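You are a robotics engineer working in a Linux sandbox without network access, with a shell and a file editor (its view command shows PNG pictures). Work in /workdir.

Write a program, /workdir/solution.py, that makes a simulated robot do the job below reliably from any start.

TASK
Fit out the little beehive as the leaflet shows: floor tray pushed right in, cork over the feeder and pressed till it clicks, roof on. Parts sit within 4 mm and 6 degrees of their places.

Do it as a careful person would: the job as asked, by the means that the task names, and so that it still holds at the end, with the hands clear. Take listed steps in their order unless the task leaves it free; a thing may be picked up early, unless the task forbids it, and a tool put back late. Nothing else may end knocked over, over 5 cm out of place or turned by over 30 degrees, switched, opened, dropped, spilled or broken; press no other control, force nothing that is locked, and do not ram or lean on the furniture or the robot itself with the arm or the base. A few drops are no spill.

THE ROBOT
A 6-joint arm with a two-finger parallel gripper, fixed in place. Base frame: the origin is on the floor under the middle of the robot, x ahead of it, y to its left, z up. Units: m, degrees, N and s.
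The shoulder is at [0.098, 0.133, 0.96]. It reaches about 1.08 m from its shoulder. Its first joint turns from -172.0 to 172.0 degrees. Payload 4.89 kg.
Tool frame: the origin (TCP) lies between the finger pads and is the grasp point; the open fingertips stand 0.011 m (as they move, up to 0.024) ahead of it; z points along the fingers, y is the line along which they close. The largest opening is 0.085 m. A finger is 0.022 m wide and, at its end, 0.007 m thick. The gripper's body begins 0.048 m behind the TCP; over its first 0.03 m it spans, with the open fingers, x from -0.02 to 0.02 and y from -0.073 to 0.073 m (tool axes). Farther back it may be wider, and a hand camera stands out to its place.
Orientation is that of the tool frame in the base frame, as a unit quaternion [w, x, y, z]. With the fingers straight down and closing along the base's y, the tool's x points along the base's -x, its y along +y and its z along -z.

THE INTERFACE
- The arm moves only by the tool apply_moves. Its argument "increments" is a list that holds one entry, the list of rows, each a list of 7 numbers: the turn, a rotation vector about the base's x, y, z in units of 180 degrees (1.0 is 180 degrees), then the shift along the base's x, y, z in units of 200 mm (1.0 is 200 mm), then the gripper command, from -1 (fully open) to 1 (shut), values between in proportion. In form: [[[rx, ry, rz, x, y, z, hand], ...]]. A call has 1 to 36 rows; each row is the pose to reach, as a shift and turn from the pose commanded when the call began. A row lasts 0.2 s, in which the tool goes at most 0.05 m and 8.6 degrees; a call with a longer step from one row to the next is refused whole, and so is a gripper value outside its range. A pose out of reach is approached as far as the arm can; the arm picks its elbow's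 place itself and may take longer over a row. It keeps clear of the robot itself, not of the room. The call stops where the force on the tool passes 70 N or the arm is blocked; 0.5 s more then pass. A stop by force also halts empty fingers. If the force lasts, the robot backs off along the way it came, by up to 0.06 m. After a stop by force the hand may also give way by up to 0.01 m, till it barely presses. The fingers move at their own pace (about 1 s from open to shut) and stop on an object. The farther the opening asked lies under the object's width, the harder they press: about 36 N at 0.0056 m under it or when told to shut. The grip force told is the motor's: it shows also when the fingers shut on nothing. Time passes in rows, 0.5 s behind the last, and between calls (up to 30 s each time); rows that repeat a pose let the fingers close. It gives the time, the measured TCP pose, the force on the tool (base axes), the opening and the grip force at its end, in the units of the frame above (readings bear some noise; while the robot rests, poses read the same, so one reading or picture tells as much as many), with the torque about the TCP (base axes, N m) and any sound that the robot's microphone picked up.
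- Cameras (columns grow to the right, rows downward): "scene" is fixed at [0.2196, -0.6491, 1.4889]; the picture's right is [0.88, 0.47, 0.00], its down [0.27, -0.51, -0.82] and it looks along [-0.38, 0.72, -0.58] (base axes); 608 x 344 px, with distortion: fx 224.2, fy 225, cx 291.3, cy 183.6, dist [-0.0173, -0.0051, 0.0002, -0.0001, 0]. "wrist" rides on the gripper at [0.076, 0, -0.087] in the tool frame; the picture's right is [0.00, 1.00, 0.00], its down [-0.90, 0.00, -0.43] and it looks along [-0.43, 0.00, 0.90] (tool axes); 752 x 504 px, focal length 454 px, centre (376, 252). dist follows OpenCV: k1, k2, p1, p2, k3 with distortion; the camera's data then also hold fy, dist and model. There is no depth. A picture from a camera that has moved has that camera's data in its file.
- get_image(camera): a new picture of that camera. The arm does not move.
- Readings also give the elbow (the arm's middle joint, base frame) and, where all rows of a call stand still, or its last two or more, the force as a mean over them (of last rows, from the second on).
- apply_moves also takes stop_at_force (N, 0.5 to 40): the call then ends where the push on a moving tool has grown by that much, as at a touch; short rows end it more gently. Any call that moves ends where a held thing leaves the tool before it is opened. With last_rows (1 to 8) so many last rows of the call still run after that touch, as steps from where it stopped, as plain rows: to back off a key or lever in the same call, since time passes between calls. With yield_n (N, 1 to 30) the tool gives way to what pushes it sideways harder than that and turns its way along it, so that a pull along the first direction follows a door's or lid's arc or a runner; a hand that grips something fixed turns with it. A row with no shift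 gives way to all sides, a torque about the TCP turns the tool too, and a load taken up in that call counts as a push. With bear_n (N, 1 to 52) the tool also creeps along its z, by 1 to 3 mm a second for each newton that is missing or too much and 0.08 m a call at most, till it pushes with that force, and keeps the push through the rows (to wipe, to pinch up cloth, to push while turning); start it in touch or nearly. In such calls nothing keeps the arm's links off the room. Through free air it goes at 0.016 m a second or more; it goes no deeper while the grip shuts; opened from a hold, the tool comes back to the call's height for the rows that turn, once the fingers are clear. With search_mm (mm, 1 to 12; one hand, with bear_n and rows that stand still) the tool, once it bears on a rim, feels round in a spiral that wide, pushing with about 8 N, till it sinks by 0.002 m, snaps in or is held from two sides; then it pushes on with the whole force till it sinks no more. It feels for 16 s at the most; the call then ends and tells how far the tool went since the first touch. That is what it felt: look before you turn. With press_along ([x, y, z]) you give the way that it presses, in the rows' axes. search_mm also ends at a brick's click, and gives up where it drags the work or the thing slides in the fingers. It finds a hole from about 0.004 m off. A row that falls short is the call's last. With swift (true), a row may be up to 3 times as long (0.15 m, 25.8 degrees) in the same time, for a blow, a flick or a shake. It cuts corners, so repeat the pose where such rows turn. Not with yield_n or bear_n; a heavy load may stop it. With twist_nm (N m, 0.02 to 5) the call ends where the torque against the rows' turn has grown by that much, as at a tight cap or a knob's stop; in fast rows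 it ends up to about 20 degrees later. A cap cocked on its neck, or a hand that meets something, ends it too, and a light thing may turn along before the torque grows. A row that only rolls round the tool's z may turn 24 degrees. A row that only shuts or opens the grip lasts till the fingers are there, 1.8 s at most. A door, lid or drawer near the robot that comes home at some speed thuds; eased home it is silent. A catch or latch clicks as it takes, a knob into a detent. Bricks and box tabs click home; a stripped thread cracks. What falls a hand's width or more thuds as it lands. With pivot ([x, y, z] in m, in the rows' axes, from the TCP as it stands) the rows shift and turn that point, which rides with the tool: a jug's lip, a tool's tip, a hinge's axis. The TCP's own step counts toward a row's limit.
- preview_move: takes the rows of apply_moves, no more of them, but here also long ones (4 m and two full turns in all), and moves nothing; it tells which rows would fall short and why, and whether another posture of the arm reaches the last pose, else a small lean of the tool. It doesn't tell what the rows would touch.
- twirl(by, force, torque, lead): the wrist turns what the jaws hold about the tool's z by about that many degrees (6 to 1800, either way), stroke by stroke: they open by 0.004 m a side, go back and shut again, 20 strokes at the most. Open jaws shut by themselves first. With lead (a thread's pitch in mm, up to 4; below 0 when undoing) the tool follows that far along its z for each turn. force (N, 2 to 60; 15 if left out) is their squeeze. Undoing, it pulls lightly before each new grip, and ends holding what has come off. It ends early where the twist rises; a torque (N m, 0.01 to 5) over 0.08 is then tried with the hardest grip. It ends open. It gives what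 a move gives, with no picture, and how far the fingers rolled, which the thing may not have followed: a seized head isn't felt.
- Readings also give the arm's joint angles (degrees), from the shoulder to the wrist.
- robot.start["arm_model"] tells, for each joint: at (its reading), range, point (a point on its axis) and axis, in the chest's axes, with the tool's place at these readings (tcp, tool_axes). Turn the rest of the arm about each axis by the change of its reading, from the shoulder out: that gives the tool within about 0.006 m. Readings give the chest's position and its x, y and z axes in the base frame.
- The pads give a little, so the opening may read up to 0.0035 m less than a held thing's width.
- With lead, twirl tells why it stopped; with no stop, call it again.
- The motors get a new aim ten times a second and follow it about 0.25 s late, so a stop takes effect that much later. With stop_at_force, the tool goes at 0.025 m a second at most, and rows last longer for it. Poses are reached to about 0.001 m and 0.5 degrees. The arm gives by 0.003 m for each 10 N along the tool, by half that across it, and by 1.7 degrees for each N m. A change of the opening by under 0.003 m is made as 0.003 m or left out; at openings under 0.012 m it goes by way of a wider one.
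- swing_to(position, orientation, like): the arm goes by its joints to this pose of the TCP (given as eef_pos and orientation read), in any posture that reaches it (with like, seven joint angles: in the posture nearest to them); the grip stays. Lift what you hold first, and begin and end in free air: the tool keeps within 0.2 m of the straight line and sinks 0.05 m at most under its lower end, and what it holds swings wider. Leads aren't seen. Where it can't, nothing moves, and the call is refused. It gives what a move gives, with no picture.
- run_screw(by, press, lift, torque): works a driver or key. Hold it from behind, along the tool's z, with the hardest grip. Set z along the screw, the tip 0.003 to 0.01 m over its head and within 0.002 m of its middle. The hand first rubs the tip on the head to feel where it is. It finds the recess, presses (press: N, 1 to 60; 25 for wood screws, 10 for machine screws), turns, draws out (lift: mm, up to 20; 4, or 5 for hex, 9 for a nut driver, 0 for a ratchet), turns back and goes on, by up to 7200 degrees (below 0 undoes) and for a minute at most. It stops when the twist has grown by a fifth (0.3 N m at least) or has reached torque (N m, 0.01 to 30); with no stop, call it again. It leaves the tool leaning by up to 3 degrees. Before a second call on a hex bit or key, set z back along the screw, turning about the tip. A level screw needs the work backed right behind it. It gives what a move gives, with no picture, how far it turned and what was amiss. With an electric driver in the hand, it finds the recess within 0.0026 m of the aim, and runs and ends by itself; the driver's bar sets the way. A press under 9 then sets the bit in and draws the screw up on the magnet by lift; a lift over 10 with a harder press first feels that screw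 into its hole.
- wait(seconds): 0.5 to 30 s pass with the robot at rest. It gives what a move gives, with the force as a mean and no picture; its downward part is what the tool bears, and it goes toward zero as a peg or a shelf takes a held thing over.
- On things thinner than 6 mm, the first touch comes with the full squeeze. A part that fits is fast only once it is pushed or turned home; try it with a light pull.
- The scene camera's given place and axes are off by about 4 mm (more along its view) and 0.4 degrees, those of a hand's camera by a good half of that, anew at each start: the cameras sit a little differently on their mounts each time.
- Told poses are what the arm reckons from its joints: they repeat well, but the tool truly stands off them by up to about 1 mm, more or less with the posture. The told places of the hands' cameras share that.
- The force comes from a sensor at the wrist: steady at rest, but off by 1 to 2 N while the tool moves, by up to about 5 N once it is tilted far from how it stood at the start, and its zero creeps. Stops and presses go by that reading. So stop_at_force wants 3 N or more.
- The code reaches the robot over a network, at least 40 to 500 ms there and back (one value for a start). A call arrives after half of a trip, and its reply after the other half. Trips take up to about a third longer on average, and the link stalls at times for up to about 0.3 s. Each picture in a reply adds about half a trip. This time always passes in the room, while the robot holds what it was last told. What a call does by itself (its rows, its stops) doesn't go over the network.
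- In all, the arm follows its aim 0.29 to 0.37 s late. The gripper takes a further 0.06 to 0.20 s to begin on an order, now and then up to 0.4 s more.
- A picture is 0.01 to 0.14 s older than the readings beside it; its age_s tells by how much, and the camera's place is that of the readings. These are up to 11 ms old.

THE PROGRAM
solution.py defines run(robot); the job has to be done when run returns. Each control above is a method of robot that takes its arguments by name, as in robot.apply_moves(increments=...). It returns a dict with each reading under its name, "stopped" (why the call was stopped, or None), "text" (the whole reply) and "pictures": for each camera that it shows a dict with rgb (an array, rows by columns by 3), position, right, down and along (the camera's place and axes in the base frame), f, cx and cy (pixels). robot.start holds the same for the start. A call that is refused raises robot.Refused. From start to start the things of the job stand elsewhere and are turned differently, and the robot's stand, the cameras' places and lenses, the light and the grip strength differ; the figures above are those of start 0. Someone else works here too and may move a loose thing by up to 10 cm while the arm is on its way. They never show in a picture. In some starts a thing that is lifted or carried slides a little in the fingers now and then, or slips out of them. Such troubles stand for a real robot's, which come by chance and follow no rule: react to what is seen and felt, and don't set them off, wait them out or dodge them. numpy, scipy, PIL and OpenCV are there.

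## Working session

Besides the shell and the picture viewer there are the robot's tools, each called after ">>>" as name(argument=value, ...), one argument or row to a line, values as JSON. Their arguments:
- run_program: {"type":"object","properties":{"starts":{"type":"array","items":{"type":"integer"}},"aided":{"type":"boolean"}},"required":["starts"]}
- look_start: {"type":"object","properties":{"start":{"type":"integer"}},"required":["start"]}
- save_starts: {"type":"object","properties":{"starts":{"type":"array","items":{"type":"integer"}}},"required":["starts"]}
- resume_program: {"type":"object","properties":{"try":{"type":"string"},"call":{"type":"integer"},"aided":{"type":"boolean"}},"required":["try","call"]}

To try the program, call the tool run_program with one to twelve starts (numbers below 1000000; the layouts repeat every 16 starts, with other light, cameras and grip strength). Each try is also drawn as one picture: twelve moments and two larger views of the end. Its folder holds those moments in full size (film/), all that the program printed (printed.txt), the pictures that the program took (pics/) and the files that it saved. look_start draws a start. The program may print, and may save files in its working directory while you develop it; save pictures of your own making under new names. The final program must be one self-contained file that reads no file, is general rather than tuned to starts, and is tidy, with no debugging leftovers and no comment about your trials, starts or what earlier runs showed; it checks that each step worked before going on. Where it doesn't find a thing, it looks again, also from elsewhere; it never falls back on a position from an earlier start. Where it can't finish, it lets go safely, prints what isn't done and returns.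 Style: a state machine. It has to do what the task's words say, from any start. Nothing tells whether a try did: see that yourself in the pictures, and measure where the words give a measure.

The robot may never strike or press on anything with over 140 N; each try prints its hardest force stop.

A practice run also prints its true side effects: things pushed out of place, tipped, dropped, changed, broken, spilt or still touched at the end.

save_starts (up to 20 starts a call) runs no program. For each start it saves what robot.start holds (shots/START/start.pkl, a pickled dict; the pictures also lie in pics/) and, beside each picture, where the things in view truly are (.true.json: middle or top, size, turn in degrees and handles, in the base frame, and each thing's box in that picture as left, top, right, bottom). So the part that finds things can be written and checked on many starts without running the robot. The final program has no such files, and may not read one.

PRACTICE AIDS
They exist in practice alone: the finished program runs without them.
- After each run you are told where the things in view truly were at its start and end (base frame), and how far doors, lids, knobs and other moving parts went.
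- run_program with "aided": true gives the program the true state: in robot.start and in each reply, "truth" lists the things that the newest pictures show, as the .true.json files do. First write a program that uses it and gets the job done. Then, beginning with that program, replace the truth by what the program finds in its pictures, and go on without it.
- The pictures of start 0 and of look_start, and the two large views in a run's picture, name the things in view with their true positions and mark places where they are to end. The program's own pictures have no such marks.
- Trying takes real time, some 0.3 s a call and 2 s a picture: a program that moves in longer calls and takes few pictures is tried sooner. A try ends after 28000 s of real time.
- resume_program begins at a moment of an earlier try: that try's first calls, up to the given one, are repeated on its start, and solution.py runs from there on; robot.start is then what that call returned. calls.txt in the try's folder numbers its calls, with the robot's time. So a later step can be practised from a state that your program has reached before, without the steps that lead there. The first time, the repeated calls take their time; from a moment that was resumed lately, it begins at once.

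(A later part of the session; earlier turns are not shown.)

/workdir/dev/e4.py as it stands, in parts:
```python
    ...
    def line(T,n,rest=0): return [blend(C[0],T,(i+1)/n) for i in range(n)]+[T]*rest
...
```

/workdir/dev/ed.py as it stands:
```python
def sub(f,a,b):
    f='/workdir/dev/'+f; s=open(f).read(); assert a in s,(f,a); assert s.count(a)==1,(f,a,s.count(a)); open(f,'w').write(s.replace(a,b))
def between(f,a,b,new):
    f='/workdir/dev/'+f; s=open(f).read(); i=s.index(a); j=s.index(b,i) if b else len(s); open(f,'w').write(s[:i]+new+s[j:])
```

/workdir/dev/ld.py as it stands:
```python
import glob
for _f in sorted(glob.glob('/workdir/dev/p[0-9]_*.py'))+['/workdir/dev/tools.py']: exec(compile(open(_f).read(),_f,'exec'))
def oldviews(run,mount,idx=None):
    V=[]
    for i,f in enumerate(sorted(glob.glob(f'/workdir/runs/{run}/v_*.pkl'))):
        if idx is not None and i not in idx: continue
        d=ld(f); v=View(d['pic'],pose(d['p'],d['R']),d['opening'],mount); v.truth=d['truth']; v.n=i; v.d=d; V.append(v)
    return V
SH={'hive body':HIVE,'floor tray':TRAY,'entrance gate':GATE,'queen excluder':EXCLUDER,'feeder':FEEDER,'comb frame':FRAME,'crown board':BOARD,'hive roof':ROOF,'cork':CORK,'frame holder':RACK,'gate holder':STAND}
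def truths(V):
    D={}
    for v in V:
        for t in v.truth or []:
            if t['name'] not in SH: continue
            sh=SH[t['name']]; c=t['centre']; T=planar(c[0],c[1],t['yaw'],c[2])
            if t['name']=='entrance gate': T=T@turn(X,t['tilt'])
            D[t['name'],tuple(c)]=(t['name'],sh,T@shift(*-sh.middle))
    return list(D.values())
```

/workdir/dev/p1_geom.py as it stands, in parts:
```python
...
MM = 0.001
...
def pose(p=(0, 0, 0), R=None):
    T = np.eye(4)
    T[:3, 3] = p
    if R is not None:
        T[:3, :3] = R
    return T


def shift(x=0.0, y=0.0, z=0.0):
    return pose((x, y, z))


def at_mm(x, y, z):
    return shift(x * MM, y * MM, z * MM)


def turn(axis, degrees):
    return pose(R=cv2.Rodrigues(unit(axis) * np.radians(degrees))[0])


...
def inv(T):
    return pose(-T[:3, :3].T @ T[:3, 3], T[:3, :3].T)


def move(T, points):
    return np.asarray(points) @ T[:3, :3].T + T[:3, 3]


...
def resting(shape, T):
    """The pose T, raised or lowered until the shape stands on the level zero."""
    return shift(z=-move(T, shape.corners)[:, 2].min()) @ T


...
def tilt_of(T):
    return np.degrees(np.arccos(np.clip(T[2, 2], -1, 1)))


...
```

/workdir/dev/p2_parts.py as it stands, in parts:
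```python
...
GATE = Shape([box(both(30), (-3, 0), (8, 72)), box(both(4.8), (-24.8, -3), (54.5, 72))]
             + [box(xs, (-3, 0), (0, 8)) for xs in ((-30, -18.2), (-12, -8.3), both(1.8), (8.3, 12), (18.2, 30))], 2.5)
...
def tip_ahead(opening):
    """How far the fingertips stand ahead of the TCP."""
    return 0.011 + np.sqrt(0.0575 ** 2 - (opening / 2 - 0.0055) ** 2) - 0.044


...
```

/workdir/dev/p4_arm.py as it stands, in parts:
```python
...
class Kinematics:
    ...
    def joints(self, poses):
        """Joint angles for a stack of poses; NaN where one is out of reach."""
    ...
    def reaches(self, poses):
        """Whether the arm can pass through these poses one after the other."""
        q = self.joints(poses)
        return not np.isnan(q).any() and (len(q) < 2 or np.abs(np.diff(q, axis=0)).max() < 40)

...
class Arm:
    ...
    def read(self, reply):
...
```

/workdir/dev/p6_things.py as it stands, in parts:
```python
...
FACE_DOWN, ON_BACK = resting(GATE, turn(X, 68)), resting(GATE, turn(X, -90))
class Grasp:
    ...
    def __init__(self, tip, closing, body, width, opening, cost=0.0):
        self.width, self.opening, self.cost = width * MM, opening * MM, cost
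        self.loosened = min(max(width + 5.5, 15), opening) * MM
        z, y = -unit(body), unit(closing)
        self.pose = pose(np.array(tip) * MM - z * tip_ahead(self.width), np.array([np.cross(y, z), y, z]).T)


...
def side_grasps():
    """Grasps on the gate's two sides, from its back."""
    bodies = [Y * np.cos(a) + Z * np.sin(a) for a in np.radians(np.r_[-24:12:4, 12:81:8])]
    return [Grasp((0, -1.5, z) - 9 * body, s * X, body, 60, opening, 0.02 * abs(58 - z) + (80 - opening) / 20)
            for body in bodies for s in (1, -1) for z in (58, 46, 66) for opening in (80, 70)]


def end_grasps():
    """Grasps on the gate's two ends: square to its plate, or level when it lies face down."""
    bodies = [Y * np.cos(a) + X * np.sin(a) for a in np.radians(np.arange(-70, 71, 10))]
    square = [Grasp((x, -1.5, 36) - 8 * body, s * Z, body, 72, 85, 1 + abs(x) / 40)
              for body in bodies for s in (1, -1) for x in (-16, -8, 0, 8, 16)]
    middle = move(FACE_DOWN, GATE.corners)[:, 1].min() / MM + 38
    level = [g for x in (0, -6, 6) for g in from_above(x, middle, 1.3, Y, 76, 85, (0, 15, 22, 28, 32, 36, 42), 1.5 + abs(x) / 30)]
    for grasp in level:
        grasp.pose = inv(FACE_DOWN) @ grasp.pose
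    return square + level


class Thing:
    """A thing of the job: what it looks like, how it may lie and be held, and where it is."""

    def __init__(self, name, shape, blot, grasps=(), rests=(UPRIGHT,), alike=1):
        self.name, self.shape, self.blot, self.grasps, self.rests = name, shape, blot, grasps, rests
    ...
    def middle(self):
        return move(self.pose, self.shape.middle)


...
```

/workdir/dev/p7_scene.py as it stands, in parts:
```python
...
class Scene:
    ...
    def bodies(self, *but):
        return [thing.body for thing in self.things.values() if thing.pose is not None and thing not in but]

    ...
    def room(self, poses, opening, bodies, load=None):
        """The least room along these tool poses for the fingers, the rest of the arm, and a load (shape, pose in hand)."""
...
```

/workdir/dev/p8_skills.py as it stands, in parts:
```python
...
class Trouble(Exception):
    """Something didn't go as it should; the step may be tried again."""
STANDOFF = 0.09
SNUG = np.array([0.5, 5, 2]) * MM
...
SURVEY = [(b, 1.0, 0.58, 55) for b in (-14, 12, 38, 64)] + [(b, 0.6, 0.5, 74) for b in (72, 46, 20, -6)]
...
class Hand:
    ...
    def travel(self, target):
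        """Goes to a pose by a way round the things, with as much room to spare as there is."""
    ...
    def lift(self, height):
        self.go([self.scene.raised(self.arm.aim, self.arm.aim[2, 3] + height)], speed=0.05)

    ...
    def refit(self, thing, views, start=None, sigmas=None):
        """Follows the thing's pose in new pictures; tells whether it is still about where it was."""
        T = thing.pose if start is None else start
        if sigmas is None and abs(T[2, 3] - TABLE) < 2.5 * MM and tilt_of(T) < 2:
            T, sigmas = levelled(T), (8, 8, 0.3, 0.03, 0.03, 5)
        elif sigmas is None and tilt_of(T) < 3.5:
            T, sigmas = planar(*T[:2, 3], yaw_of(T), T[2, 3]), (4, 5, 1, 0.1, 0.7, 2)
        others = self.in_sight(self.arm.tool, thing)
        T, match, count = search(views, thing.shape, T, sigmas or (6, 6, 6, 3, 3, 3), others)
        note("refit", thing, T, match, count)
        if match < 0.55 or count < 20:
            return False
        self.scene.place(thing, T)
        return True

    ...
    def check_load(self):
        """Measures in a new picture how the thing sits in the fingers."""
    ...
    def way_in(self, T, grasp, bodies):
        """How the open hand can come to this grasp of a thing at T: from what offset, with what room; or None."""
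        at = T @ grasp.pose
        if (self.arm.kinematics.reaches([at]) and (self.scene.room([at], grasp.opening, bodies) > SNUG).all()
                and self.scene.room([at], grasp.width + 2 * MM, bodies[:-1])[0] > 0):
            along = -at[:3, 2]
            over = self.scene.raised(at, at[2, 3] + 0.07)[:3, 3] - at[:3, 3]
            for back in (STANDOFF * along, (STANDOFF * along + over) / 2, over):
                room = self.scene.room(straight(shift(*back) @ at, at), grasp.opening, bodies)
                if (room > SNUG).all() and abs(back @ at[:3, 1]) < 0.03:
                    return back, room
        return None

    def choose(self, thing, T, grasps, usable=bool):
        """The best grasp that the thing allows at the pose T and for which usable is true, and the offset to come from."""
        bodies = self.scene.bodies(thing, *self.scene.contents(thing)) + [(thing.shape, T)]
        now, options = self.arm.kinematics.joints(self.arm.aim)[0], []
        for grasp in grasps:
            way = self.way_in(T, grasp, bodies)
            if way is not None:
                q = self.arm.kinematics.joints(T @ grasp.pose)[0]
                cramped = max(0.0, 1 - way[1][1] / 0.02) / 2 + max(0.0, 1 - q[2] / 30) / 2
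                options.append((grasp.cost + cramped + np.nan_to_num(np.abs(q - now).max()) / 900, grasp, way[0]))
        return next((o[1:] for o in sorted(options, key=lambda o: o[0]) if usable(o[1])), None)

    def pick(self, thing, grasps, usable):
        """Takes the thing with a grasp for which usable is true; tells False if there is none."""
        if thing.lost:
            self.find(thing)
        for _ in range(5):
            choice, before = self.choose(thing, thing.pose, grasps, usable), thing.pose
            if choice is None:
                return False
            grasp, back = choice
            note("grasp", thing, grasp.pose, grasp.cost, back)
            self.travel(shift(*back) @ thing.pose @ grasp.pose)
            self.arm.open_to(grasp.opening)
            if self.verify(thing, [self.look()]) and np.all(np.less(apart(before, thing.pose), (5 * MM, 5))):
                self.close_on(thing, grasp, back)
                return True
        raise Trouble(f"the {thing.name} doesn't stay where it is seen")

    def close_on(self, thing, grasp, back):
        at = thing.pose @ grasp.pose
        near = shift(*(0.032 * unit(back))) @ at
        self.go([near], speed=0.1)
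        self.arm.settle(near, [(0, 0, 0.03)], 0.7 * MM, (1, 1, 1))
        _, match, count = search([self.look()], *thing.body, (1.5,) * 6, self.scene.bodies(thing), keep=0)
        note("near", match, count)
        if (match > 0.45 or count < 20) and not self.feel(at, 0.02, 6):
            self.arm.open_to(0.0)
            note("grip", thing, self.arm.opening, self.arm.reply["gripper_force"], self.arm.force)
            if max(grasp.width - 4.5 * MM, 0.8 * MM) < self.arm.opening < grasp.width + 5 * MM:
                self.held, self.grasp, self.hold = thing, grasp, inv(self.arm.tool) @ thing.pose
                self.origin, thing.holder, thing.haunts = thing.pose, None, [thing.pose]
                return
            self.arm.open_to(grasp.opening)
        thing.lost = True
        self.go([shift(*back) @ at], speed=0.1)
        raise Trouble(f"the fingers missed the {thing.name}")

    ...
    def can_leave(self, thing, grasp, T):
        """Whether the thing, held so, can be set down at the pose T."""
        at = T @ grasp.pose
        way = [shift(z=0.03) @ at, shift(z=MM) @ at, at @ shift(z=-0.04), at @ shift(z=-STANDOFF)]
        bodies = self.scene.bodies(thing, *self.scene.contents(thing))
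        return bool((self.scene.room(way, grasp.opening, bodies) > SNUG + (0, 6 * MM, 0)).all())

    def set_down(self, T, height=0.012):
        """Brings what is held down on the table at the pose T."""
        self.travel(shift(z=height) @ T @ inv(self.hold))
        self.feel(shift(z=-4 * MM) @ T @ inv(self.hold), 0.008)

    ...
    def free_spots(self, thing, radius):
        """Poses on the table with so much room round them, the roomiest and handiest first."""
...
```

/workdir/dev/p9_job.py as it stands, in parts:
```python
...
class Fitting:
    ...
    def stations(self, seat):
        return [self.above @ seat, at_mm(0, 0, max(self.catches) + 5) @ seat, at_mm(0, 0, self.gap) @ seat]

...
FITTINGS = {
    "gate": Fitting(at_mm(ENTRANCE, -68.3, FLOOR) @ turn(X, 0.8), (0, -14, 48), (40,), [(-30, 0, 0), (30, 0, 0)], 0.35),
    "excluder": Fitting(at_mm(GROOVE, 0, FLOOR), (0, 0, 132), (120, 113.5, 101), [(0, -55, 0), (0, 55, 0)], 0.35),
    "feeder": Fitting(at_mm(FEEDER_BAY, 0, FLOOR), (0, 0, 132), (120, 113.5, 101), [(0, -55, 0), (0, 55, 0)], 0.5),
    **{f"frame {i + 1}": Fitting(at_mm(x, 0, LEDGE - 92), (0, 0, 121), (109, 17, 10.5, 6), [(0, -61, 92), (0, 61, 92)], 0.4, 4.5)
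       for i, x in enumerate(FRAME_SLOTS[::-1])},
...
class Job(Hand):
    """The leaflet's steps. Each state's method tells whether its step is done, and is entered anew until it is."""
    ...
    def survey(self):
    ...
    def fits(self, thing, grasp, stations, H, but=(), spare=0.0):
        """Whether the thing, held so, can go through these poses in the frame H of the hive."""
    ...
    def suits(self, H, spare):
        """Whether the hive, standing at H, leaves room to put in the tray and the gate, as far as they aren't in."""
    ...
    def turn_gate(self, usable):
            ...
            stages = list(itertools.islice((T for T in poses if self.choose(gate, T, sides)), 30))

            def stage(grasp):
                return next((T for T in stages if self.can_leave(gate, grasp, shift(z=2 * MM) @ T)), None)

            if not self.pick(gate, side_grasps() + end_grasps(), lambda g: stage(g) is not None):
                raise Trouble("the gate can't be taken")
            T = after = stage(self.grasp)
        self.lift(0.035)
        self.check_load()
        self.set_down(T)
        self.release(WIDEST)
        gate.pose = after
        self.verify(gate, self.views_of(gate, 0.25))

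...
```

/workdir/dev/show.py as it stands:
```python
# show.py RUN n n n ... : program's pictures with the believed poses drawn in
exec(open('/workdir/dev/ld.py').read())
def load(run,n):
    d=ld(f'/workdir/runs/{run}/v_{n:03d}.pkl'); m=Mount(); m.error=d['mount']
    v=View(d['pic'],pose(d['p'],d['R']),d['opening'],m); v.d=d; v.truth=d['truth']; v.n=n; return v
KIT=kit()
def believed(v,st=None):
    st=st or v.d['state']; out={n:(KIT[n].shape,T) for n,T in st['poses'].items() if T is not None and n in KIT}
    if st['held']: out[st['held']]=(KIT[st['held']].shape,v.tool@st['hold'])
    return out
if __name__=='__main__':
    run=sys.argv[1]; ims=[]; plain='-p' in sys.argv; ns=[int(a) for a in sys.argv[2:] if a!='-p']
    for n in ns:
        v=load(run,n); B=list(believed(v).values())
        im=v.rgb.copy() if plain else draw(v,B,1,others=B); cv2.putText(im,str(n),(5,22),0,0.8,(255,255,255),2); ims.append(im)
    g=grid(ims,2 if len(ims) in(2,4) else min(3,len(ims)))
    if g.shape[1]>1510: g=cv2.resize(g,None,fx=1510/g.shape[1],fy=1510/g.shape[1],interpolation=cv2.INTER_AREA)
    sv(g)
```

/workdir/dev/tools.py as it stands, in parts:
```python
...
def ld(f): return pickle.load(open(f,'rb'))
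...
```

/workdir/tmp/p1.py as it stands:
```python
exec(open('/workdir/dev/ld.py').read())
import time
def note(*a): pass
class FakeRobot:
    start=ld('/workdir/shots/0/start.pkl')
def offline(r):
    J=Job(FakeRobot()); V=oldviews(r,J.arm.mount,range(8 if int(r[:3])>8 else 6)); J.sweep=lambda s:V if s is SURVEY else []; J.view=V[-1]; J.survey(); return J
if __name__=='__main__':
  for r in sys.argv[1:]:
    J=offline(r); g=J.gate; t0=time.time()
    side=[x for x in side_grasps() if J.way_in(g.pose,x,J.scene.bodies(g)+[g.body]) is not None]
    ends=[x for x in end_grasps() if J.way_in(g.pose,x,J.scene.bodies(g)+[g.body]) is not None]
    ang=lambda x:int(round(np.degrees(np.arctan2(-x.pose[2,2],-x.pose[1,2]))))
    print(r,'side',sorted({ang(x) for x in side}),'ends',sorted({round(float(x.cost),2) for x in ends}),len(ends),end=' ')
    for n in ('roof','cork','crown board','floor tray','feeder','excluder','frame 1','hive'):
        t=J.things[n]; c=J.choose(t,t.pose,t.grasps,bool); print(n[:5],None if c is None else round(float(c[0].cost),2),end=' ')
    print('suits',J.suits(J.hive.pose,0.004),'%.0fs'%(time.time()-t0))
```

View /workdir/tmp/o.png

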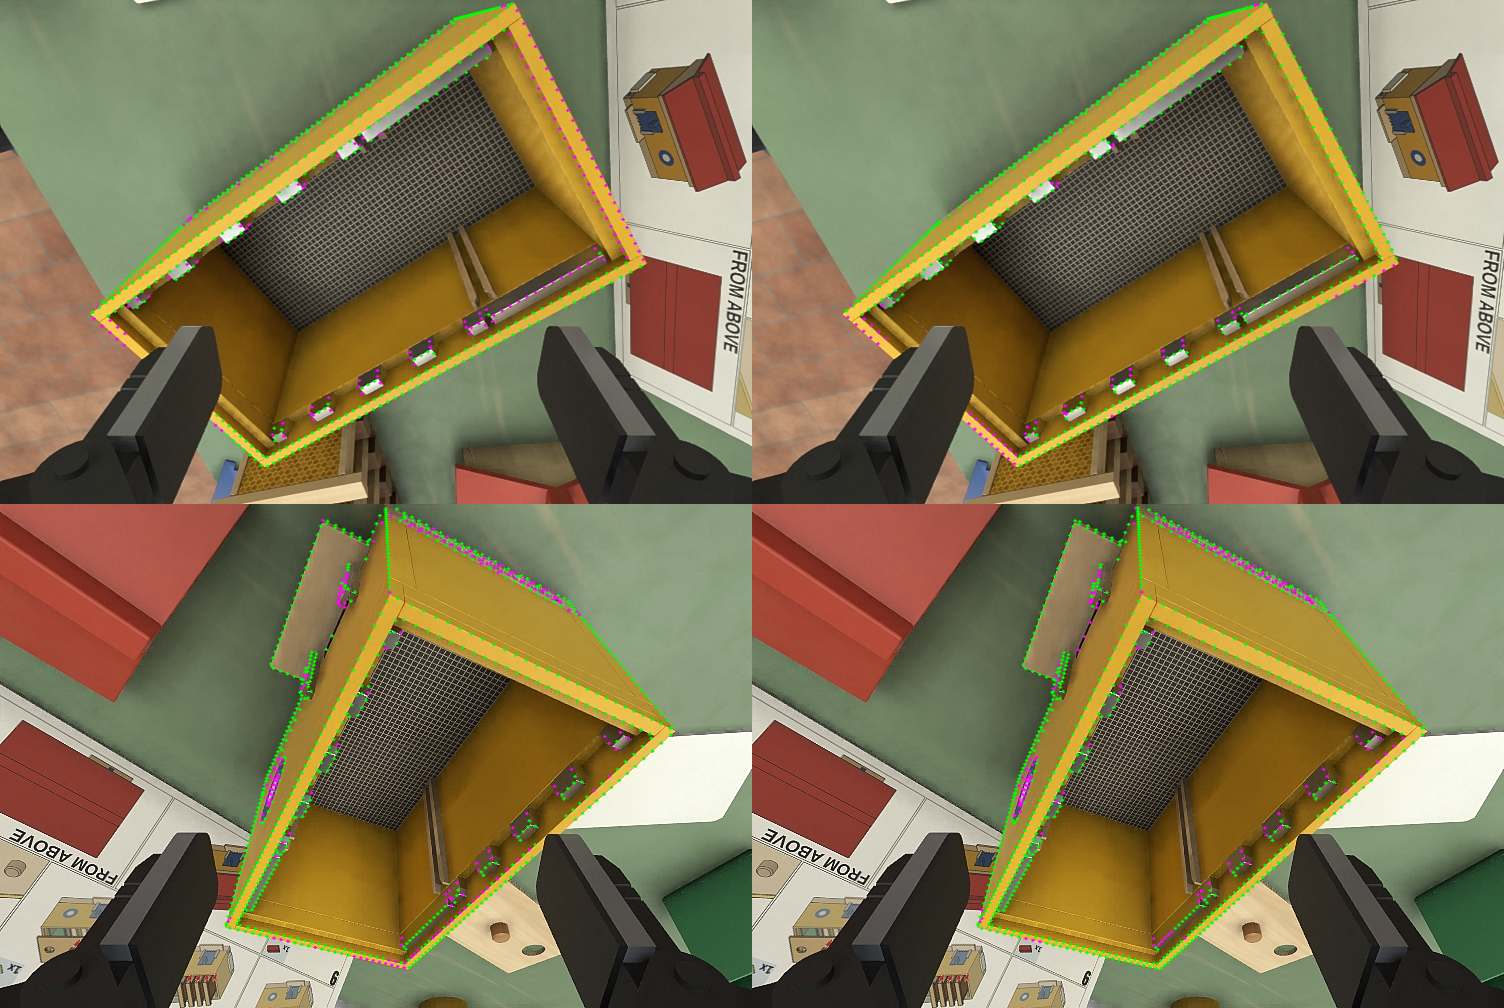

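```bash
cd /workdir; export OMP_NUM_THREADS=1; python3 - <<'E'
exec(open('/workdir/dev/ed.py').read())
sub('p8_skills.py','if match < 0.55 or count < 20:','if match < 0.36 + 0.22 * np.exp(-count / 300) or count < 20:')
E
sed -n '/STATE put the gate/,$p' runs/019_start5/log.txt | head; cat > tmp/g5.py <<'E'
import sys
A=sys.argv[1:]; sys.argv=['x']
exec(open('/workdir/tmp/p1.py').read().split("if __name__")[0])
J=offline(A[0]); gate=J.gate; fitting=FITTINGS['gate']
print(gate.pose.round(3), tilt_of(gate.pose))
def usable(grasp): return J.fits(gate, grasp, fitting.stations(fitting.seat), J.hive.pose)
spots=J.free_spots(gate,0.06); lugs=[g for g in gate.grasps if usable(g)]; middle=at_mm(0,-30,0)
landings = list(itertools.islice((S @ middle for S in spots if J.choose(gate, S @ middle @ ON_BACK, lugs)), 30))
print(len(spots),len(lugs),len(landings))
@functools.cache
def tipping(grasp):
    poses = (S @ resting(GATE, turn(X, -lean)) for lean in (32, 24, 17) for S in landings)
    return next((T for T in poses if J.can_leave(gate, grasp, T)), None)
sides=[g for g in side_grasps() if g.cost==0 and tipping(g) is not None]
poses = (S @ inv(middle) @ FACE_DOWN for S in spots)
stages = list(itertools.islice((T for T in poses if J.choose(gate, T, sides)), 30))
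print(len(sides),len(stages))
for g in end_grasps():
    if J.way_in(gate.pose,g,J.scene.bodies(gate)+[gate.body]) is None: continue
    best=None
    for T in stages:
        at = shift(z=2*MM)@T @ g.pose
        way = [shift(z=0.03) @ at, shift(z=MM) @ at, at @ shift(z=-0.04), at @ shift(z=-STANDOFF)]
        r=J.scene.room(way,g.opening,J.scene.bodies(gate))
        if best is None or r[:2].min()>best[:2].min(): best=r
    print(g.cost,(g.pose[:3,3]*1000).round(),(-g.pose[:3,2]).round(2),(best*1000).round(1))
E
python3 tmp/g5.py 019_start5; python3 dev/show.py 019_start5 0 7
```

```text
#49 v16 t128 STATE put the gate in
#49 v16 t128 TROUBLE the gate can't be taken
#50 v16 t134 STATE put the gate in
#50 v16 t134 TROUBLE the gate can't be taken
#51 v16 t138 STATE put the gate in
#51 v16 t138 TROUBLE the gate can't be taken
#52 v16 t143 STATE put the gate in
#52 v16 t143 TROUBLE the gate can't be taken
#53 v16 t148 STATE put the gate in
#53 v16 t148 TROUBLE the gate can't be taken
[[ 0.615 -0.533  0.581  0.938]
 [ 0.429 -0.393 -0.814 -0.197]
 [ 0.662  0.749 -0.013  0.764]
 [ 0.     0.     0.     1.   ]] 90.7399181632232
96 10 30
12 30
1.2 [-11.   6.  36.] [-0.34  0.94  0.  ] [  -5.3   22.2 1000. ]
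1.0 [-3.  6. 36.] [-0.34  0.94  0.  ] [  -5.3   21.  1000. ]
1.2 [-9.  6. 36.] [-0.17  0.98  0.  ] [  -4.1    8.8 1000. ]
1.0 [-1.  6. 36.] [-0.17  0.98  0.  ] [  -4.1    1.1 1000. ]
1.2 [-8.  6. 36.] [0. 1. 0.] [  -2.9   11.3 1000. ]
1.0 [ 0.  6. 36.] [0. 1. 0.] [  -2.9   13.1 1000. ]
1.2 [-8.  6. 36.] [0. 1. 0.] [  -2.9   28.  1000. ]
1.0 [ 0.  6. 36.] [0. 1. 0.] [  -2.9   28.  1000. ]
1.2 [-7.  6. 36.] [0.17 0.98 0.  ] [  -4.1    9.4 1000. ]
1.0 [ 1.  6. 36.] [0.17 0.98 0.  ] [  -4.1   11.2 1000. ]
1.2 [-7.  6. 36.] [0.17 0.98 0.  ] [  -4.1   25.6 1000. ]
1.0 [ 1.  6. 36.] [0.17 0.98 0.  ] [  -4.1   25.  1000. ]
1.4 [-13.   6.  36.] [0.34 0.94 0.  ] [  -5.3    4.  1000. ]
1.2 [-5.  6. 36.] [0.34 0.94 0.  ] [  -5.3    5.8 1000. ]
1.0 [ 3.  6. 36.] [0.34 0.94 0.  ] [  -5.3    7.6 1000. ]
1.4 [-13.   6.  36.] [0.34 0.94 0.  ] [  -5.3   18.  1000. ]
1.2 [-5.  6. 36.] [0.34 0.94 0.  ] [  -5.3   18.  1000. ]
1.0 [ 3.  6. 36.] [0.34 0.94 0.  ] [  -5.3   10.6 1000. ]
1.4 [-12.   5.  36.] [0.5  0.87 0.  ] [  -6.4   -1.1 1000. ]
1.2 [-4.  5. 36.] [0.5  0.87 0.  ] [  -6.4    0.7 1000. ]
1.0 [ 4.  5. 36.] [0.5  0.87 0.  ] [  -6.4    2.5 1000. ]
1.4 [20.  5. 36.] [0.5  0.87 0.  ] [  -6.4    6.1 1000. ]
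1.4 [-12.   5.  36.] [0.5  0.87 0.  ] [  -6.4    6.6 1000. ]
1.2 [-4.  5. 36.] [0.5  0.87 0.  ] [  -6.4   -0.8 1000. ]
1.0 [ 4.  5. 36.] [0.5  0.87 0.  ] [  -6.4   10.6 1000. ]
1.4 [20.  5. 36.] [0.5  0.87 0.  ] [  -6.4    9.2 1000. ]
1.4 [-11.   4.  36.] [0.64 0.77 0.  ] [  -7.4   12.5 1000. ]
1.4 [-11.   4.  36.] [0.64 0.77 0.  ] [  -7.4    6.6 1000. ]
```

View /workdir/tmp/o.png

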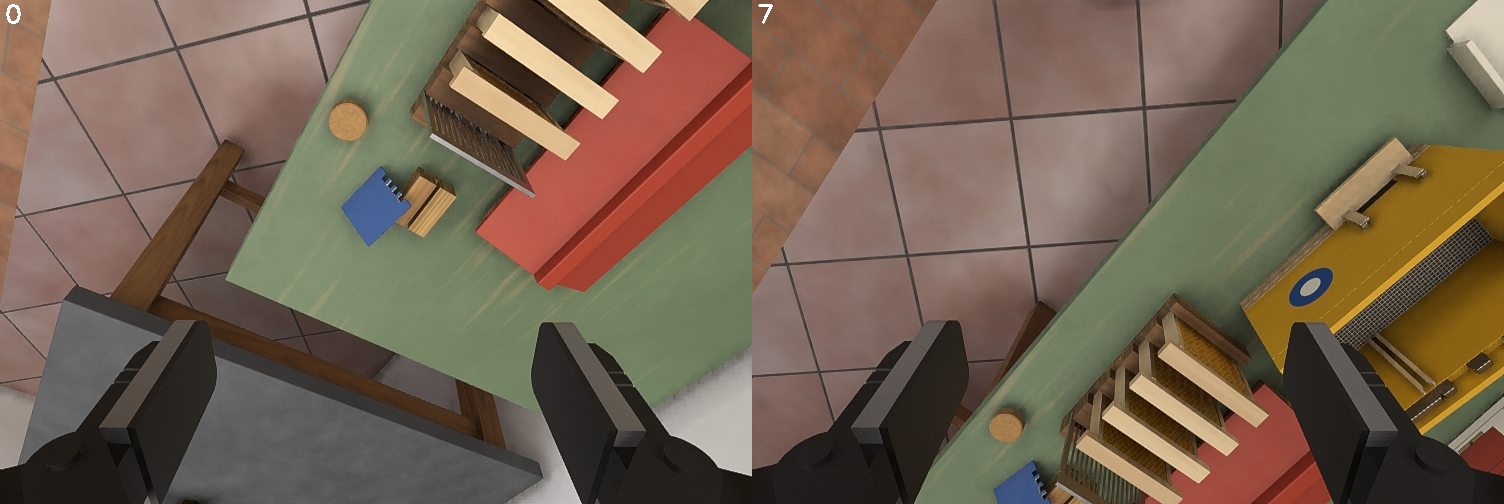

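```bash
cd /workdir; export OMP_NUM_THREADS=1; python3 - <<'E'
exec(open('/workdir/dev/ed.py').read())
sub('p6_things.py','''        self.pose = pose(np.array(tip) * MM - z * tip_ahead(self.width), np.array([np.cross(y, z), y, z]).T)
''','''        self.pose = self.entry = pose(np.array(tip) * MM - z * tip_ahead(self.width), np.array([np.cross(y, z), y, z]).T)

    def askew(self, axis, degrees):
        """The same grasp, come to at an angle about this axis: the closing fingers turn the thing into line."""
        grasp, tip = copy.copy(self), shift(*move(self.pose, (0, 0, tip_ahead(self.width) - 8 * MM)))
        grasp.entry, grasp.cost = tip @ turn(axis, degrees) @ inv(tip) @ self.pose, self.cost + abs(degrees) / 12
        return grasp
''')
sub('p6_things.py','''    for grasp in level:
        grasp.pose = inv(FACE_DOWN) @ grasp.pose
    return square + level
''','''    for grasp in level:
        grasp.pose = grasp.entry = inv(FACE_DOWN) @ grasp.pose
    return square + level


def skewed_grasps():
    """Grasps on the gate's sides, for when it lies face down and the hand can't come square to it."""
    return [g.askew(FACE_DOWN[2, :3], a) for g in side_grasps() if g.opening > 0.075 for a in (-24, -16, -8, 8, 16, 24)]
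''')
sub('p6_things.py','np.r_[-24:12:4, 12:81:8]','np.r_[-36:12:4, 12:81:8]')
sub('p8_skills.py','''        at = T @ grasp.pose
        if (self.arm.kinematics.reaches([at]) and (self.scene.room([at], grasp.opening, bodies) > SNUG).all()''','''        at = T @ grasp.entry
        if (self.arm.kinematics.reaches([at]) and (self.scene.room([at], grasp.opening, bodies) > SNUG).all()''')
sub('p8_skills.py','q = self.arm.kinematics.joints(T @ grasp.pose)[0]','q = self.arm.kinematics.joints(T @ grasp.entry)[0]')
sub('p8_skills.py','self.travel(shift(*back) @ thing.pose @ grasp.pose)','self.travel(shift(*back) @ thing.pose @ grasp.entry)')
sub('p8_skills.py','''        at = thing.pose @ grasp.pose
        near =''','''        at = thing.pose @ grasp.entry
        near =''')
sub('p8_skills.py','''self.held, self.grasp, self.hold = thing, grasp, inv(self.arm.tool) @ thing.pose
''','''self.held, self.grasp, self.hold = thing, grasp, inv(self.arm.tool) @ at @ inv(grasp.pose)
''')
between('p9_job.py','''            poses = (S @ inv(middle) @ FACE_DOWN for S in spots)''','''        self.lift(0.035)
        self.check_load()
        self.set_down(T)''','''            stages = list(itertools.islice((S @ inv(middle) for S in spots if self.choose(gate, S @ inv(middle) @ FACE_DOWN, sides)), 30))

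            def stage(grasp):
                poses = ((S @ resting(GATE, turn(X, pitch)), S @ FACE_DOWN) for pitch in (69, 77, 85) for S in stages)
                return next((pair for pair in poses if self.can_leave(gate, grasp, pair[0])), None)

            if not self.pick(gate, side_grasps() + skewed_grasps() + end_grasps(), lambda g: stage(g) is not None):
                raise Trouble("the gate can't be taken")
            T, after = stage(self.grasp)
''')
sub('p8_skills.py','''        way = [shift(z=0.03) @ at, shift(z=MM) @ at, at @ shift(z=-0.04), at @ shift(z=-STANDOFF)]''','''        way = [shift(z=0.03) @ at, shift(z=1.5 * MM) @ at, at @ shift(z=-0.04), at @ shift(z=-STANDOFF)]''')
E
cat > tmp/p1.py <<'E'
exec(open('/workdir/dev/ld.py').read())
import time
def note(*a): pass
class FakeRobot:
    start=ld('/workdir/shots/0/start.pkl')
def offline(r):
    J=Job(FakeRobot()); V=oldviews(r,J.arm.mount,range(8 if int(r[:3])>8 else 6)); J.sweep=lambda s:V if s is SURVEY else []; J.view=V[-1]; J.survey(); return J
if __name__=='__main__':
  for r in sys.argv[1:]:
    J=offline(r); g=J.gate; t0=time.time(); B=J.scene.bodies(g)+[g.body]
    side,skew,ends=([x for x in f() if J.way_in(g.pose,x,B) is not None] for f in (side_grasps,skewed_grasps,end_grasps))
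    print(r,'r=%.2f'%np.hypot(g.middle[0]-.06,g.middle[1]),'side',len(side),'skew',len(skew),'ends',len(ends),end=' ')
    for n in ('roof','cork','crown board','floor tray','feeder','excluder','frame 1','hive'):
        t=J.things[n]; c=J.choose(t,t.pose,t.grasps,bool); print(n[:5],None if c is None else round(float(c[0].cost),2),end=' ')
    print('suits',J.suits(J.hive.pose,0.004),'%.0fs'%(time.time()-t0))
E
python3 tmp/p1.py 019_start0 008_start19 019_start5 008_start22 008_start25 008_start31; dev/build.sh dev/dbg.py
```

```text
019_start0 r=0.98 side 2 skew 18 ends 0 roof 0.0 cork 0.0 crown 0.0 floor 0.0 feede 0.0 exclu 0.0 frame 0.0 hive 0.0 suits False 2s
008_start19 r=0.98 side 0 skew 28 ends 7 roof 0.52 cork 0.0 crown 0.0 floor 0.0 feede 0.0 exclu 0.0 frame 0.0 hive 0.0 suits True 1s
019_start5 r=0.93 side 0 skew 0 ends 28 roof 0.26 cork 0.0 crown 0.0 floor 0.0 feede 0.0 exclu 0.0 frame 0.0 hive 0.0 suits True 3s
008_start22 r=0.88 side 0 skew 0 ends 46 roof 0.26 cork 0.0 crown 0.0 floor 0.0 feede 0.0 exclu 0.0 frame 0.0 hive 0.0 suits False 3s
008_start25 r=1.03 side 0 skew 25 ends 1 roof 0.0 cork 0.0 crown 0.0 floor 0.0 feede 0.0 exclu 0.0 frame 0.0 hive 0.0 suits True 2s
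008_start31 r=0.99 side 20 skew 88 ends 0 roof 0.91 cork 0.26 crown 0.0 floor 0.0 feede 0.0 exclu 0.0 frame 0.0 hive 0.0 suits False 3s
1777 solution.py
```

>>> run_program(
  starts=[0,3,4,5,7,9,10,12],
  aided=true,
)

```text
start 0: the program ran to its end; ended at 841 s after 360 calls; force stops 0; side effects: none; picture: runs/020_start0/film.png
truly, at the start (base frame, m): hive body middle [0.678, 0.342, 0.813], turned -145.0 degrees; floor tray middle [0.457, 0.458, 0.754], turned -175.0 degrees; entrance gate middle [1.038, 0.057, 0.745], turned 47.0 degrees; queen excluder middle [0.81, 0.032, 0.803], turned -45.0 degrees; feeder middle [0.298, 0.607, 0.792], turned 149.0 degrees; comb frame middle [0.689, 0.152, 0.798], turned -45.0 degrees; comb frame middle [0.719, 0.122, 0.798], turned -45.0 degrees; comb frame middle [0.749, 0.093, 0.798], turned -45.0 degrees; comb frame middle [0.779, 0.063, 0.798], turned -45.0 degrees; crown board middle [0.528, 0.697, 0.751], turned 134.0 degrees; hive roof middle [0.908, 0.194, 0.778], turned 137.0 degrees; cork middle [0.852, -0.119, 0.75], turned 36.0 degrees; frame holder middle [0.75, 0.092, 0.754], turned -45.0 degrees; gate holder middle [0.887, -0.003, 0.753], turned 45.0 degrees
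truly, at the end (base frame, m): hive body middle [0.68, 0.366, 0.813], turned 65.0 degrees; floor tray middle [0.655, 0.35, 0.762], turned 65.0 degrees; entrance gate middle [0.718, 0.29, 0.802], turned 65.0 degrees; hive roof middle [0.666, 0.372, 0.908], turned 65.0 degrees
While trying to put the floor tray in: the fingers missed the floor tray.
The hive is fitted out.

start 3: the program ran to its end; ended at 824 s after 360 calls; force stops 0; side effects: none; picture: runs/020_start3/film.png
truly, at the start (base frame, m): hive body middle [0.673, 0.097, 0.813], turned -48.0 degrees; floor tray middle [0.445, 0.264, 0.754], turned 74.0 degrees; entrance gate middle [0.984, -0.328, 0.745], turned -30.0 degrees; queen excluder middle [0.865, -0.196, 0.803], turned -47.0 degrees; feeder middle [0.429, 0.542, 0.792], turned -99.0 degrees; comb frame middle [0.749, -0.071, 0.798], turned -47.0 degrees; comb frame middle [0.778, -0.102, 0.798], turned -47.0 degrees; comb frame middle [0.806, -0.133, 0.798], turned -47.0 degrees; comb frame middle [0.835, -0.164, 0.798], turned -47.0 degrees; crown board middle [0.588, 0.409, 0.751], turned -49.0 degrees; hive roof middle [1.046, -0.008, 0.778], turned 45.0 degrees; cork middle [0.871, -0.299, 0.75], turned 108.0 degrees; frame holder middle [0.807, -0.133, 0.754], turned -47.0 degrees
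truly, at the end (base frame, m): hive body middle [0.674, 0.097, 0.813], turned -48.0 degrees; entrance gate middle [0.589, 0.09, 0.802], turned -47.0 degrees; hive roof middle [0.684, 0.107, 0.908], turned 133.0 degrees; frame holder middle [0.808, -0.135, 0.754], turned -47.0 degrees; gate holder middle [0.958, -0.215, 0.753], turned 45.0 degrees
While trying to put the excluder in: the excluder slipped out of the fingers.
While trying to put the crown board in: the crown board slipped out of the fingers.
While trying to put the roof on: the fingers missed the roof.
The hive is fitted out.

start 4: the program ran to its end; ended at 737 s after 328 calls; force stops 0; side effects: none; picture: runs/020_start4/film.png
truly, at the start (base frame, m): hive body middle [0.658, 0.134, 0.813], turned 38.0 degrees; floor tray middle [0.407, 0.249, 0.754], turned -117.0 degrees; entrance gate middle [0.995, -0.172, 0.745], turned 44.0 degrees; queen excluder middle [0.794, -0.183, 0.803], turned -44.0 degrees; feeder middle [0.405, 0.514, 0.792], turned 9.0 degrees; comb frame middle [0.672, -0.065, 0.798], turned -44.0 degrees; comb frame middle [0.702, -0.094, 0.798], turned -44.0 degrees; comb frame middle [0.732, -0.123, 0.798], turned -44.0 degrees; comb frame middle [0.763, -0.152, 0.798], turned -44.0 degrees; crown board middle [0.57, 0.392, 0.751], turned 139.0 degrees; hive roof middle [0.888, 0.006, 0.778], turned -45.0 degrees; cork middle [0.929, -0.293, 0.75], turned 81.0 degrees
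truly, at the end (base frame, m): hive body middle [0.689, 0.163, 0.813], turned 52.0 degrees; hive roof middle [0.677, 0.173, 0.908], turned -128.0 degrees; leaflet middle [0.861, 0.401, 0.873], turned -49.0 degrees
The hive is fitted out.

start 5: the program ran to its end; ended at 693 s after 336 calls; force stops 0; side effects: none; picture: runs/020_start5/film.png
truly, at the start (base frame, m): hive body middle [0.692, 0.183, 0.813], turned -49.0 degrees; floor tray middle [0.448, 0.37, 0.754], turned 130.0 degrees; entrance gate middle [0.965, -0.221, 0.753], turned 35.0 degrees; queen excluder middle [0.888, -0.111, 0.803], turned -44.0 degrees; feeder middle [0.399, 0.608, 0.792], turned 107.0 degrees; comb frame middle [0.766, 0.008, 0.798], turned -44.0 degrees; comb frame middle [0.796, -0.021, 0.798], turned -44.0 degrees; comb frame middle [0.826, -0.051, 0.798], turned -44.0 degrees; comb frame middle [0.856, -0.08, 0.798], turned -44.0 degrees; crown board middle [0.589, 0.491, 0.751], turned -37.0 degrees; hive roof middle [0.979, 0.041, 0.778], turned -45.0 degrees; cork middle [0.858, -0.229, 0.75], turned 95.0 degrees
truly, at the end (base frame, m): hive body middle [0.692, 0.183, 0.813], turned -49.0 degrees; floor tray middle [0.688, 0.211, 0.762], turned -49.0 degrees; entrance gate middle [0.607, 0.179, 0.802], turned -49.0 degrees; hive roof middle [0.703, 0.193, 0.908], turned -49.0 degrees; leaflet middle [0.916, 0.464, 0.873], turned -43.0 degrees
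While trying to put the roof on: the fingers missed the roof.
The hive is fitted out.

start 7: the program ran to its end; ended at 1031 s after 492 calls; force stops 0; side effects: none; picture: runs/020_start7/film.png
truly, at the start (base frame, m): hive body middle [0.574, 0.202, 0.813], turned 69.0 degrees; floor tray middle [0.309, 0.388, 0.754], turned 98.0 degrees; entrance gate middle [0.836, -0.215, 0.745], turned 54.0 degrees; queen excluder middle [0.774, -0.074, 0.803], turned -45.0 degrees; feeder middle [0.202, 0.518, 0.792], turned 124.0 degrees; comb frame middle [0.654, 0.046, 0.798], turned -45.0 degrees; comb frame middle [0.684, 0.016, 0.798], turned -45.0 degrees; comb frame middle [0.713, -0.013, 0.798], turned -45.0 degrees; comb frame middle [0.743, -0.043, 0.798], turned -45.0 degrees; crown board middle [0.485, 0.499, 0.751], turned -36.0 degrees; hive roof middle [0.855, 0.084, 0.778], turned -44.0 degrees; cork middle [0.943, -0.086, 0.75], turned 158.0 degrees
truly, at the end (base frame, m): hive body middle [0.593, 0.222, 0.813], turned 69.0 degrees; floor tray middle [0.571, 0.205, 0.762], turned 69.0 degrees; entrance gate middle [0.637, 0.148, 0.802], turned 69.0 degrees; feeder middle [0.608, 0.302, 0.818], turned 69.0 degrees; comb frame middle [0.561, 0.178, 0.827], turned -111.0 degrees; comb frame middle [0.548, 0.145, 0.827], turned -111.0 degrees; crown board middle [0.583, 0.218, 0.897], turned 53.0 degrees; hive roof middle [0.855, 0.084, 0.778], turned -44.0 degrees; cork middle [0.943, -0.086, 0.75], turned 158.0 degrees; frame holder middle [0.714, -0.014, 0.754], turned -45.0 degrees
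While trying to put the crown board in: the crown board doesn't go in.
While trying to put the crown board in: the crown board slipped out of the fingers.
While trying to put the crown board in: the crown board isn't to be seen.
While trying to put the crown board in: the crown board isn't to be seen.
While trying to put the crown board in: the crown board isn't to be seen.
Not done: put the crown board in; put the cork in; press the cork till it clicks; put the roof on; check the hive.

start 9: the program ran to its end; ended at 284 s after 108 calls; force stops 0; side effects: none; picture: runs/020_start9/film.png
truly, at the start (base frame, m): hive body middle [0.673, 0.188, 0.813], turned 74.0 degrees; floor tray middle [0.4, 0.324, 0.754], turned -79.0 degrees; entrance gate middle [1.047, -0.279, 0.745], turned 134.0 degrees; queen excluder middle [0.838, -0.134, 0.803], turned -42.0 degrees; feeder middle [0.392, 0.581, 0.792], turned -102.0 degrees; comb frame middle [0.71, -0.021, 0.798], turned -42.0 degrees; comb frame middle [0.742, -0.049, 0.798], turned -42.0 degrees; comb frame middle [0.773, -0.077, 0.798], turned -42.0 degrees; comb frame middle [0.805, -0.105, 0.798], turned -42.0 degrees; crown board middle [0.63, 0.507, 0.751], turned 52.0 degrees; hive roof middle [0.951, 0.01, 0.778], turned -41.0 degrees; cork middle [0.77, -0.224, 0.75], turned -168.0 degrees
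truly, at the end (base frame, m): hive body middle [0.673, 0.188, 0.813], turned 74.0 degrees; floor tray middle [0.651, 0.169, 0.762], turned 74.0 degrees; entrance gate middle [0.723, 0.119, 0.802], turned 75.0 degrees; queen excluder middle [0.838, -0.134, 0.803], turned -42.0 degrees; feeder middle [0.392, 0.581, 0.792], turned -102.0 degrees; comb frame middle [0.71, -0.021, 0.798], turned -42.0 degrees; comb frame middle [0.742, -0.049, 0.798], turned -42.0 degrees; comb frame middle [0.773, -0.077, 0.798], turned -42.0 degrees; comb frame middle [0.805, -0.105, 0.798], turned -42.0 degrees; crown board middle [0.63, 0.507, 0.751], turned 52.0 degrees; hive roof middle [0.951, 0.01, 0.778], turned -41.0 degrees; cork middle [0.77, -0.224, 0.75], turned -168.0 degrees; frame holder middle [0.774, -0.078, 0.754], turned -42.0 degrees; leaflet middle [0.939, 0.374, 0.873], turned -45.0 degrees; gate holder middle [0.923, -0.18, 0.753], turned 45.0 degrees
While trying to put the excluder in: there is no free way.
While trying to put the excluder in: there is no free way.
While trying to put the excluder in: there is no free way.
While trying to put the excluder in: there is no free way.
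While trying to put the excluder in: there is no free way.
Not done: put the excluder in; put the feeder in; put the frame 1 in; put the frame 2 in; put the frame 3 in; put the frame 4 in; put the crown board in; put the cork in; press the cork till it clicks; put the roof on; check the hive.

start 10: the program ran to its end; ended at 857 s after 378 calls; force stops 0; side effects: none; picture: runs/020_start10/film.png
truly, at the start (base frame, m): hive body middle [0.664, 0.239, 0.813], turned -148.0 degrees; floor tray middle [0.37, 0.413, 0.754], turned 82.0 degrees; entrance gate middle [0.939, -0.197, 0.745], turned 45.0 degrees; queen excluder middle [0.806, -0.08, 0.803], turned -46.0 degrees; feeder middle [0.198, 0.514, 0.792], turned -97.0 degrees; comb frame middle [0.688, 0.042, 0.798], turned -46.0 degrees; comb frame middle [0.717, 0.012, 0.798], turned -46.0 degrees; comb frame middle [0.746, -0.018, 0.798], turned -46.0 degrees; comb frame middle [0.776, -0.048, 0.798], turned -46.0 degrees; crown board middle [0.552, 0.514, 0.751], turned -49.0 degrees; hive roof middle [1.028, 0.071, 0.778], turned -117.0 degrees; cork middle [0.859, -0.144, 0.75], turned 111.0 degrees
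truly, at the end (base frame, m): hive body middle [0.681, 0.207, 0.813], turned -29.0 degrees; entrance gate middle [0.603, 0.173, 0.802], turned -29.0 degrees; hive roof middle [0.689, 0.22, 0.908], turned -28.0 degrees; leaflet middle [0.889, 0.467, 0.873], turned -51.0 degrees
While trying to put the floor tray in: the floor tray doesn't go into its slot.
The hive is fitted out.

start 12: the program ran to its end; ended at 199 s after 66 calls; force stops 0; side effects: none; picture: runs/020_start12/film.png
truly, at the start (base frame, m): hive body middle [0.58, 0.307, 0.813], turned -43.0 degrees; floor tray middle [0.393, 0.511, 0.754], turned -36.0 degrees; entrance gate middle [0.674, 0.025, 0.745], turned -62.0 degrees; queen excluder middle [0.81, 0.032, 0.803], turned -45.0 degrees; feeder middle [0.314, 0.706, 0.792], turned -21.0 degrees; comb frame middle [0.689, 0.152, 0.798], turned -45.0 degrees; comb frame middle [0.719, 0.122, 0.798], turned -45.0 degrees; comb frame middle [0.749, 0.093, 0.798], turned -45.0 degrees; comb frame middle [0.779, 0.063, 0.798], turned -45.0 degrees; crown board middle [0.51, 0.617, 0.751], turned -40.0 degrees; hive roof middle [0.919, 0.209, 0.778], turned -49.0 degrees; cork middle [0.928, -0.121, 0.75], turned -112.0 degrees
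truly, at the end (base frame, m): hive body middle [0.58, 0.307, 0.813], turned -43.0 degrees; entrance gate middle [0.675, 0.025, 0.745], turned -62.0 degrees; queen excluder middle [0.81, 0.032, 0.803], turned -45.0 degrees; feeder middle [0.314, 0.706, 0.792], turned -21.0 degrees; comb frame middle [0.689, 0.152, 0.798], turned -45.0 degrees; comb frame middle [0.719, 0.122, 0.798], turned -45.0 degrees; comb frame middle [0.749, 0.093, 0.798], turned -45.0 degrees; comb frame middle [0.779, 0.063, 0.798], turned -45.0 degrees; crown board middle [0.51, 0.617, 0.751], turned -40.0 degrees; hive roof middle [0.919, 0.209, 0.778], turned -49.0 degrees; cork middle [0.928, -0.121, 0.75], turned -112.0 degrees; frame holder middle [0.75, 0.092, 0.754], turned -45.0 degrees; gate holder middle [0.887, -0.004, 0.753], turned 45.0 degrees
While trying to put the gate in: there is no free way.
While trying to put the gate in: there is no free way.
While trying to put the gate in: there is no free way.
While trying to put the gate in: there is no free way.
While trying to put the gate in: there is no free way.
Not done: put the gate in; put the excluder in; put the feeder in; put the frame 1 in; put the frame 2 in; put the frame 3 in; put the frame 4 in; put the crown board in; put the cork in; press the cork till it clicks; put the roof on; check the hive.
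```

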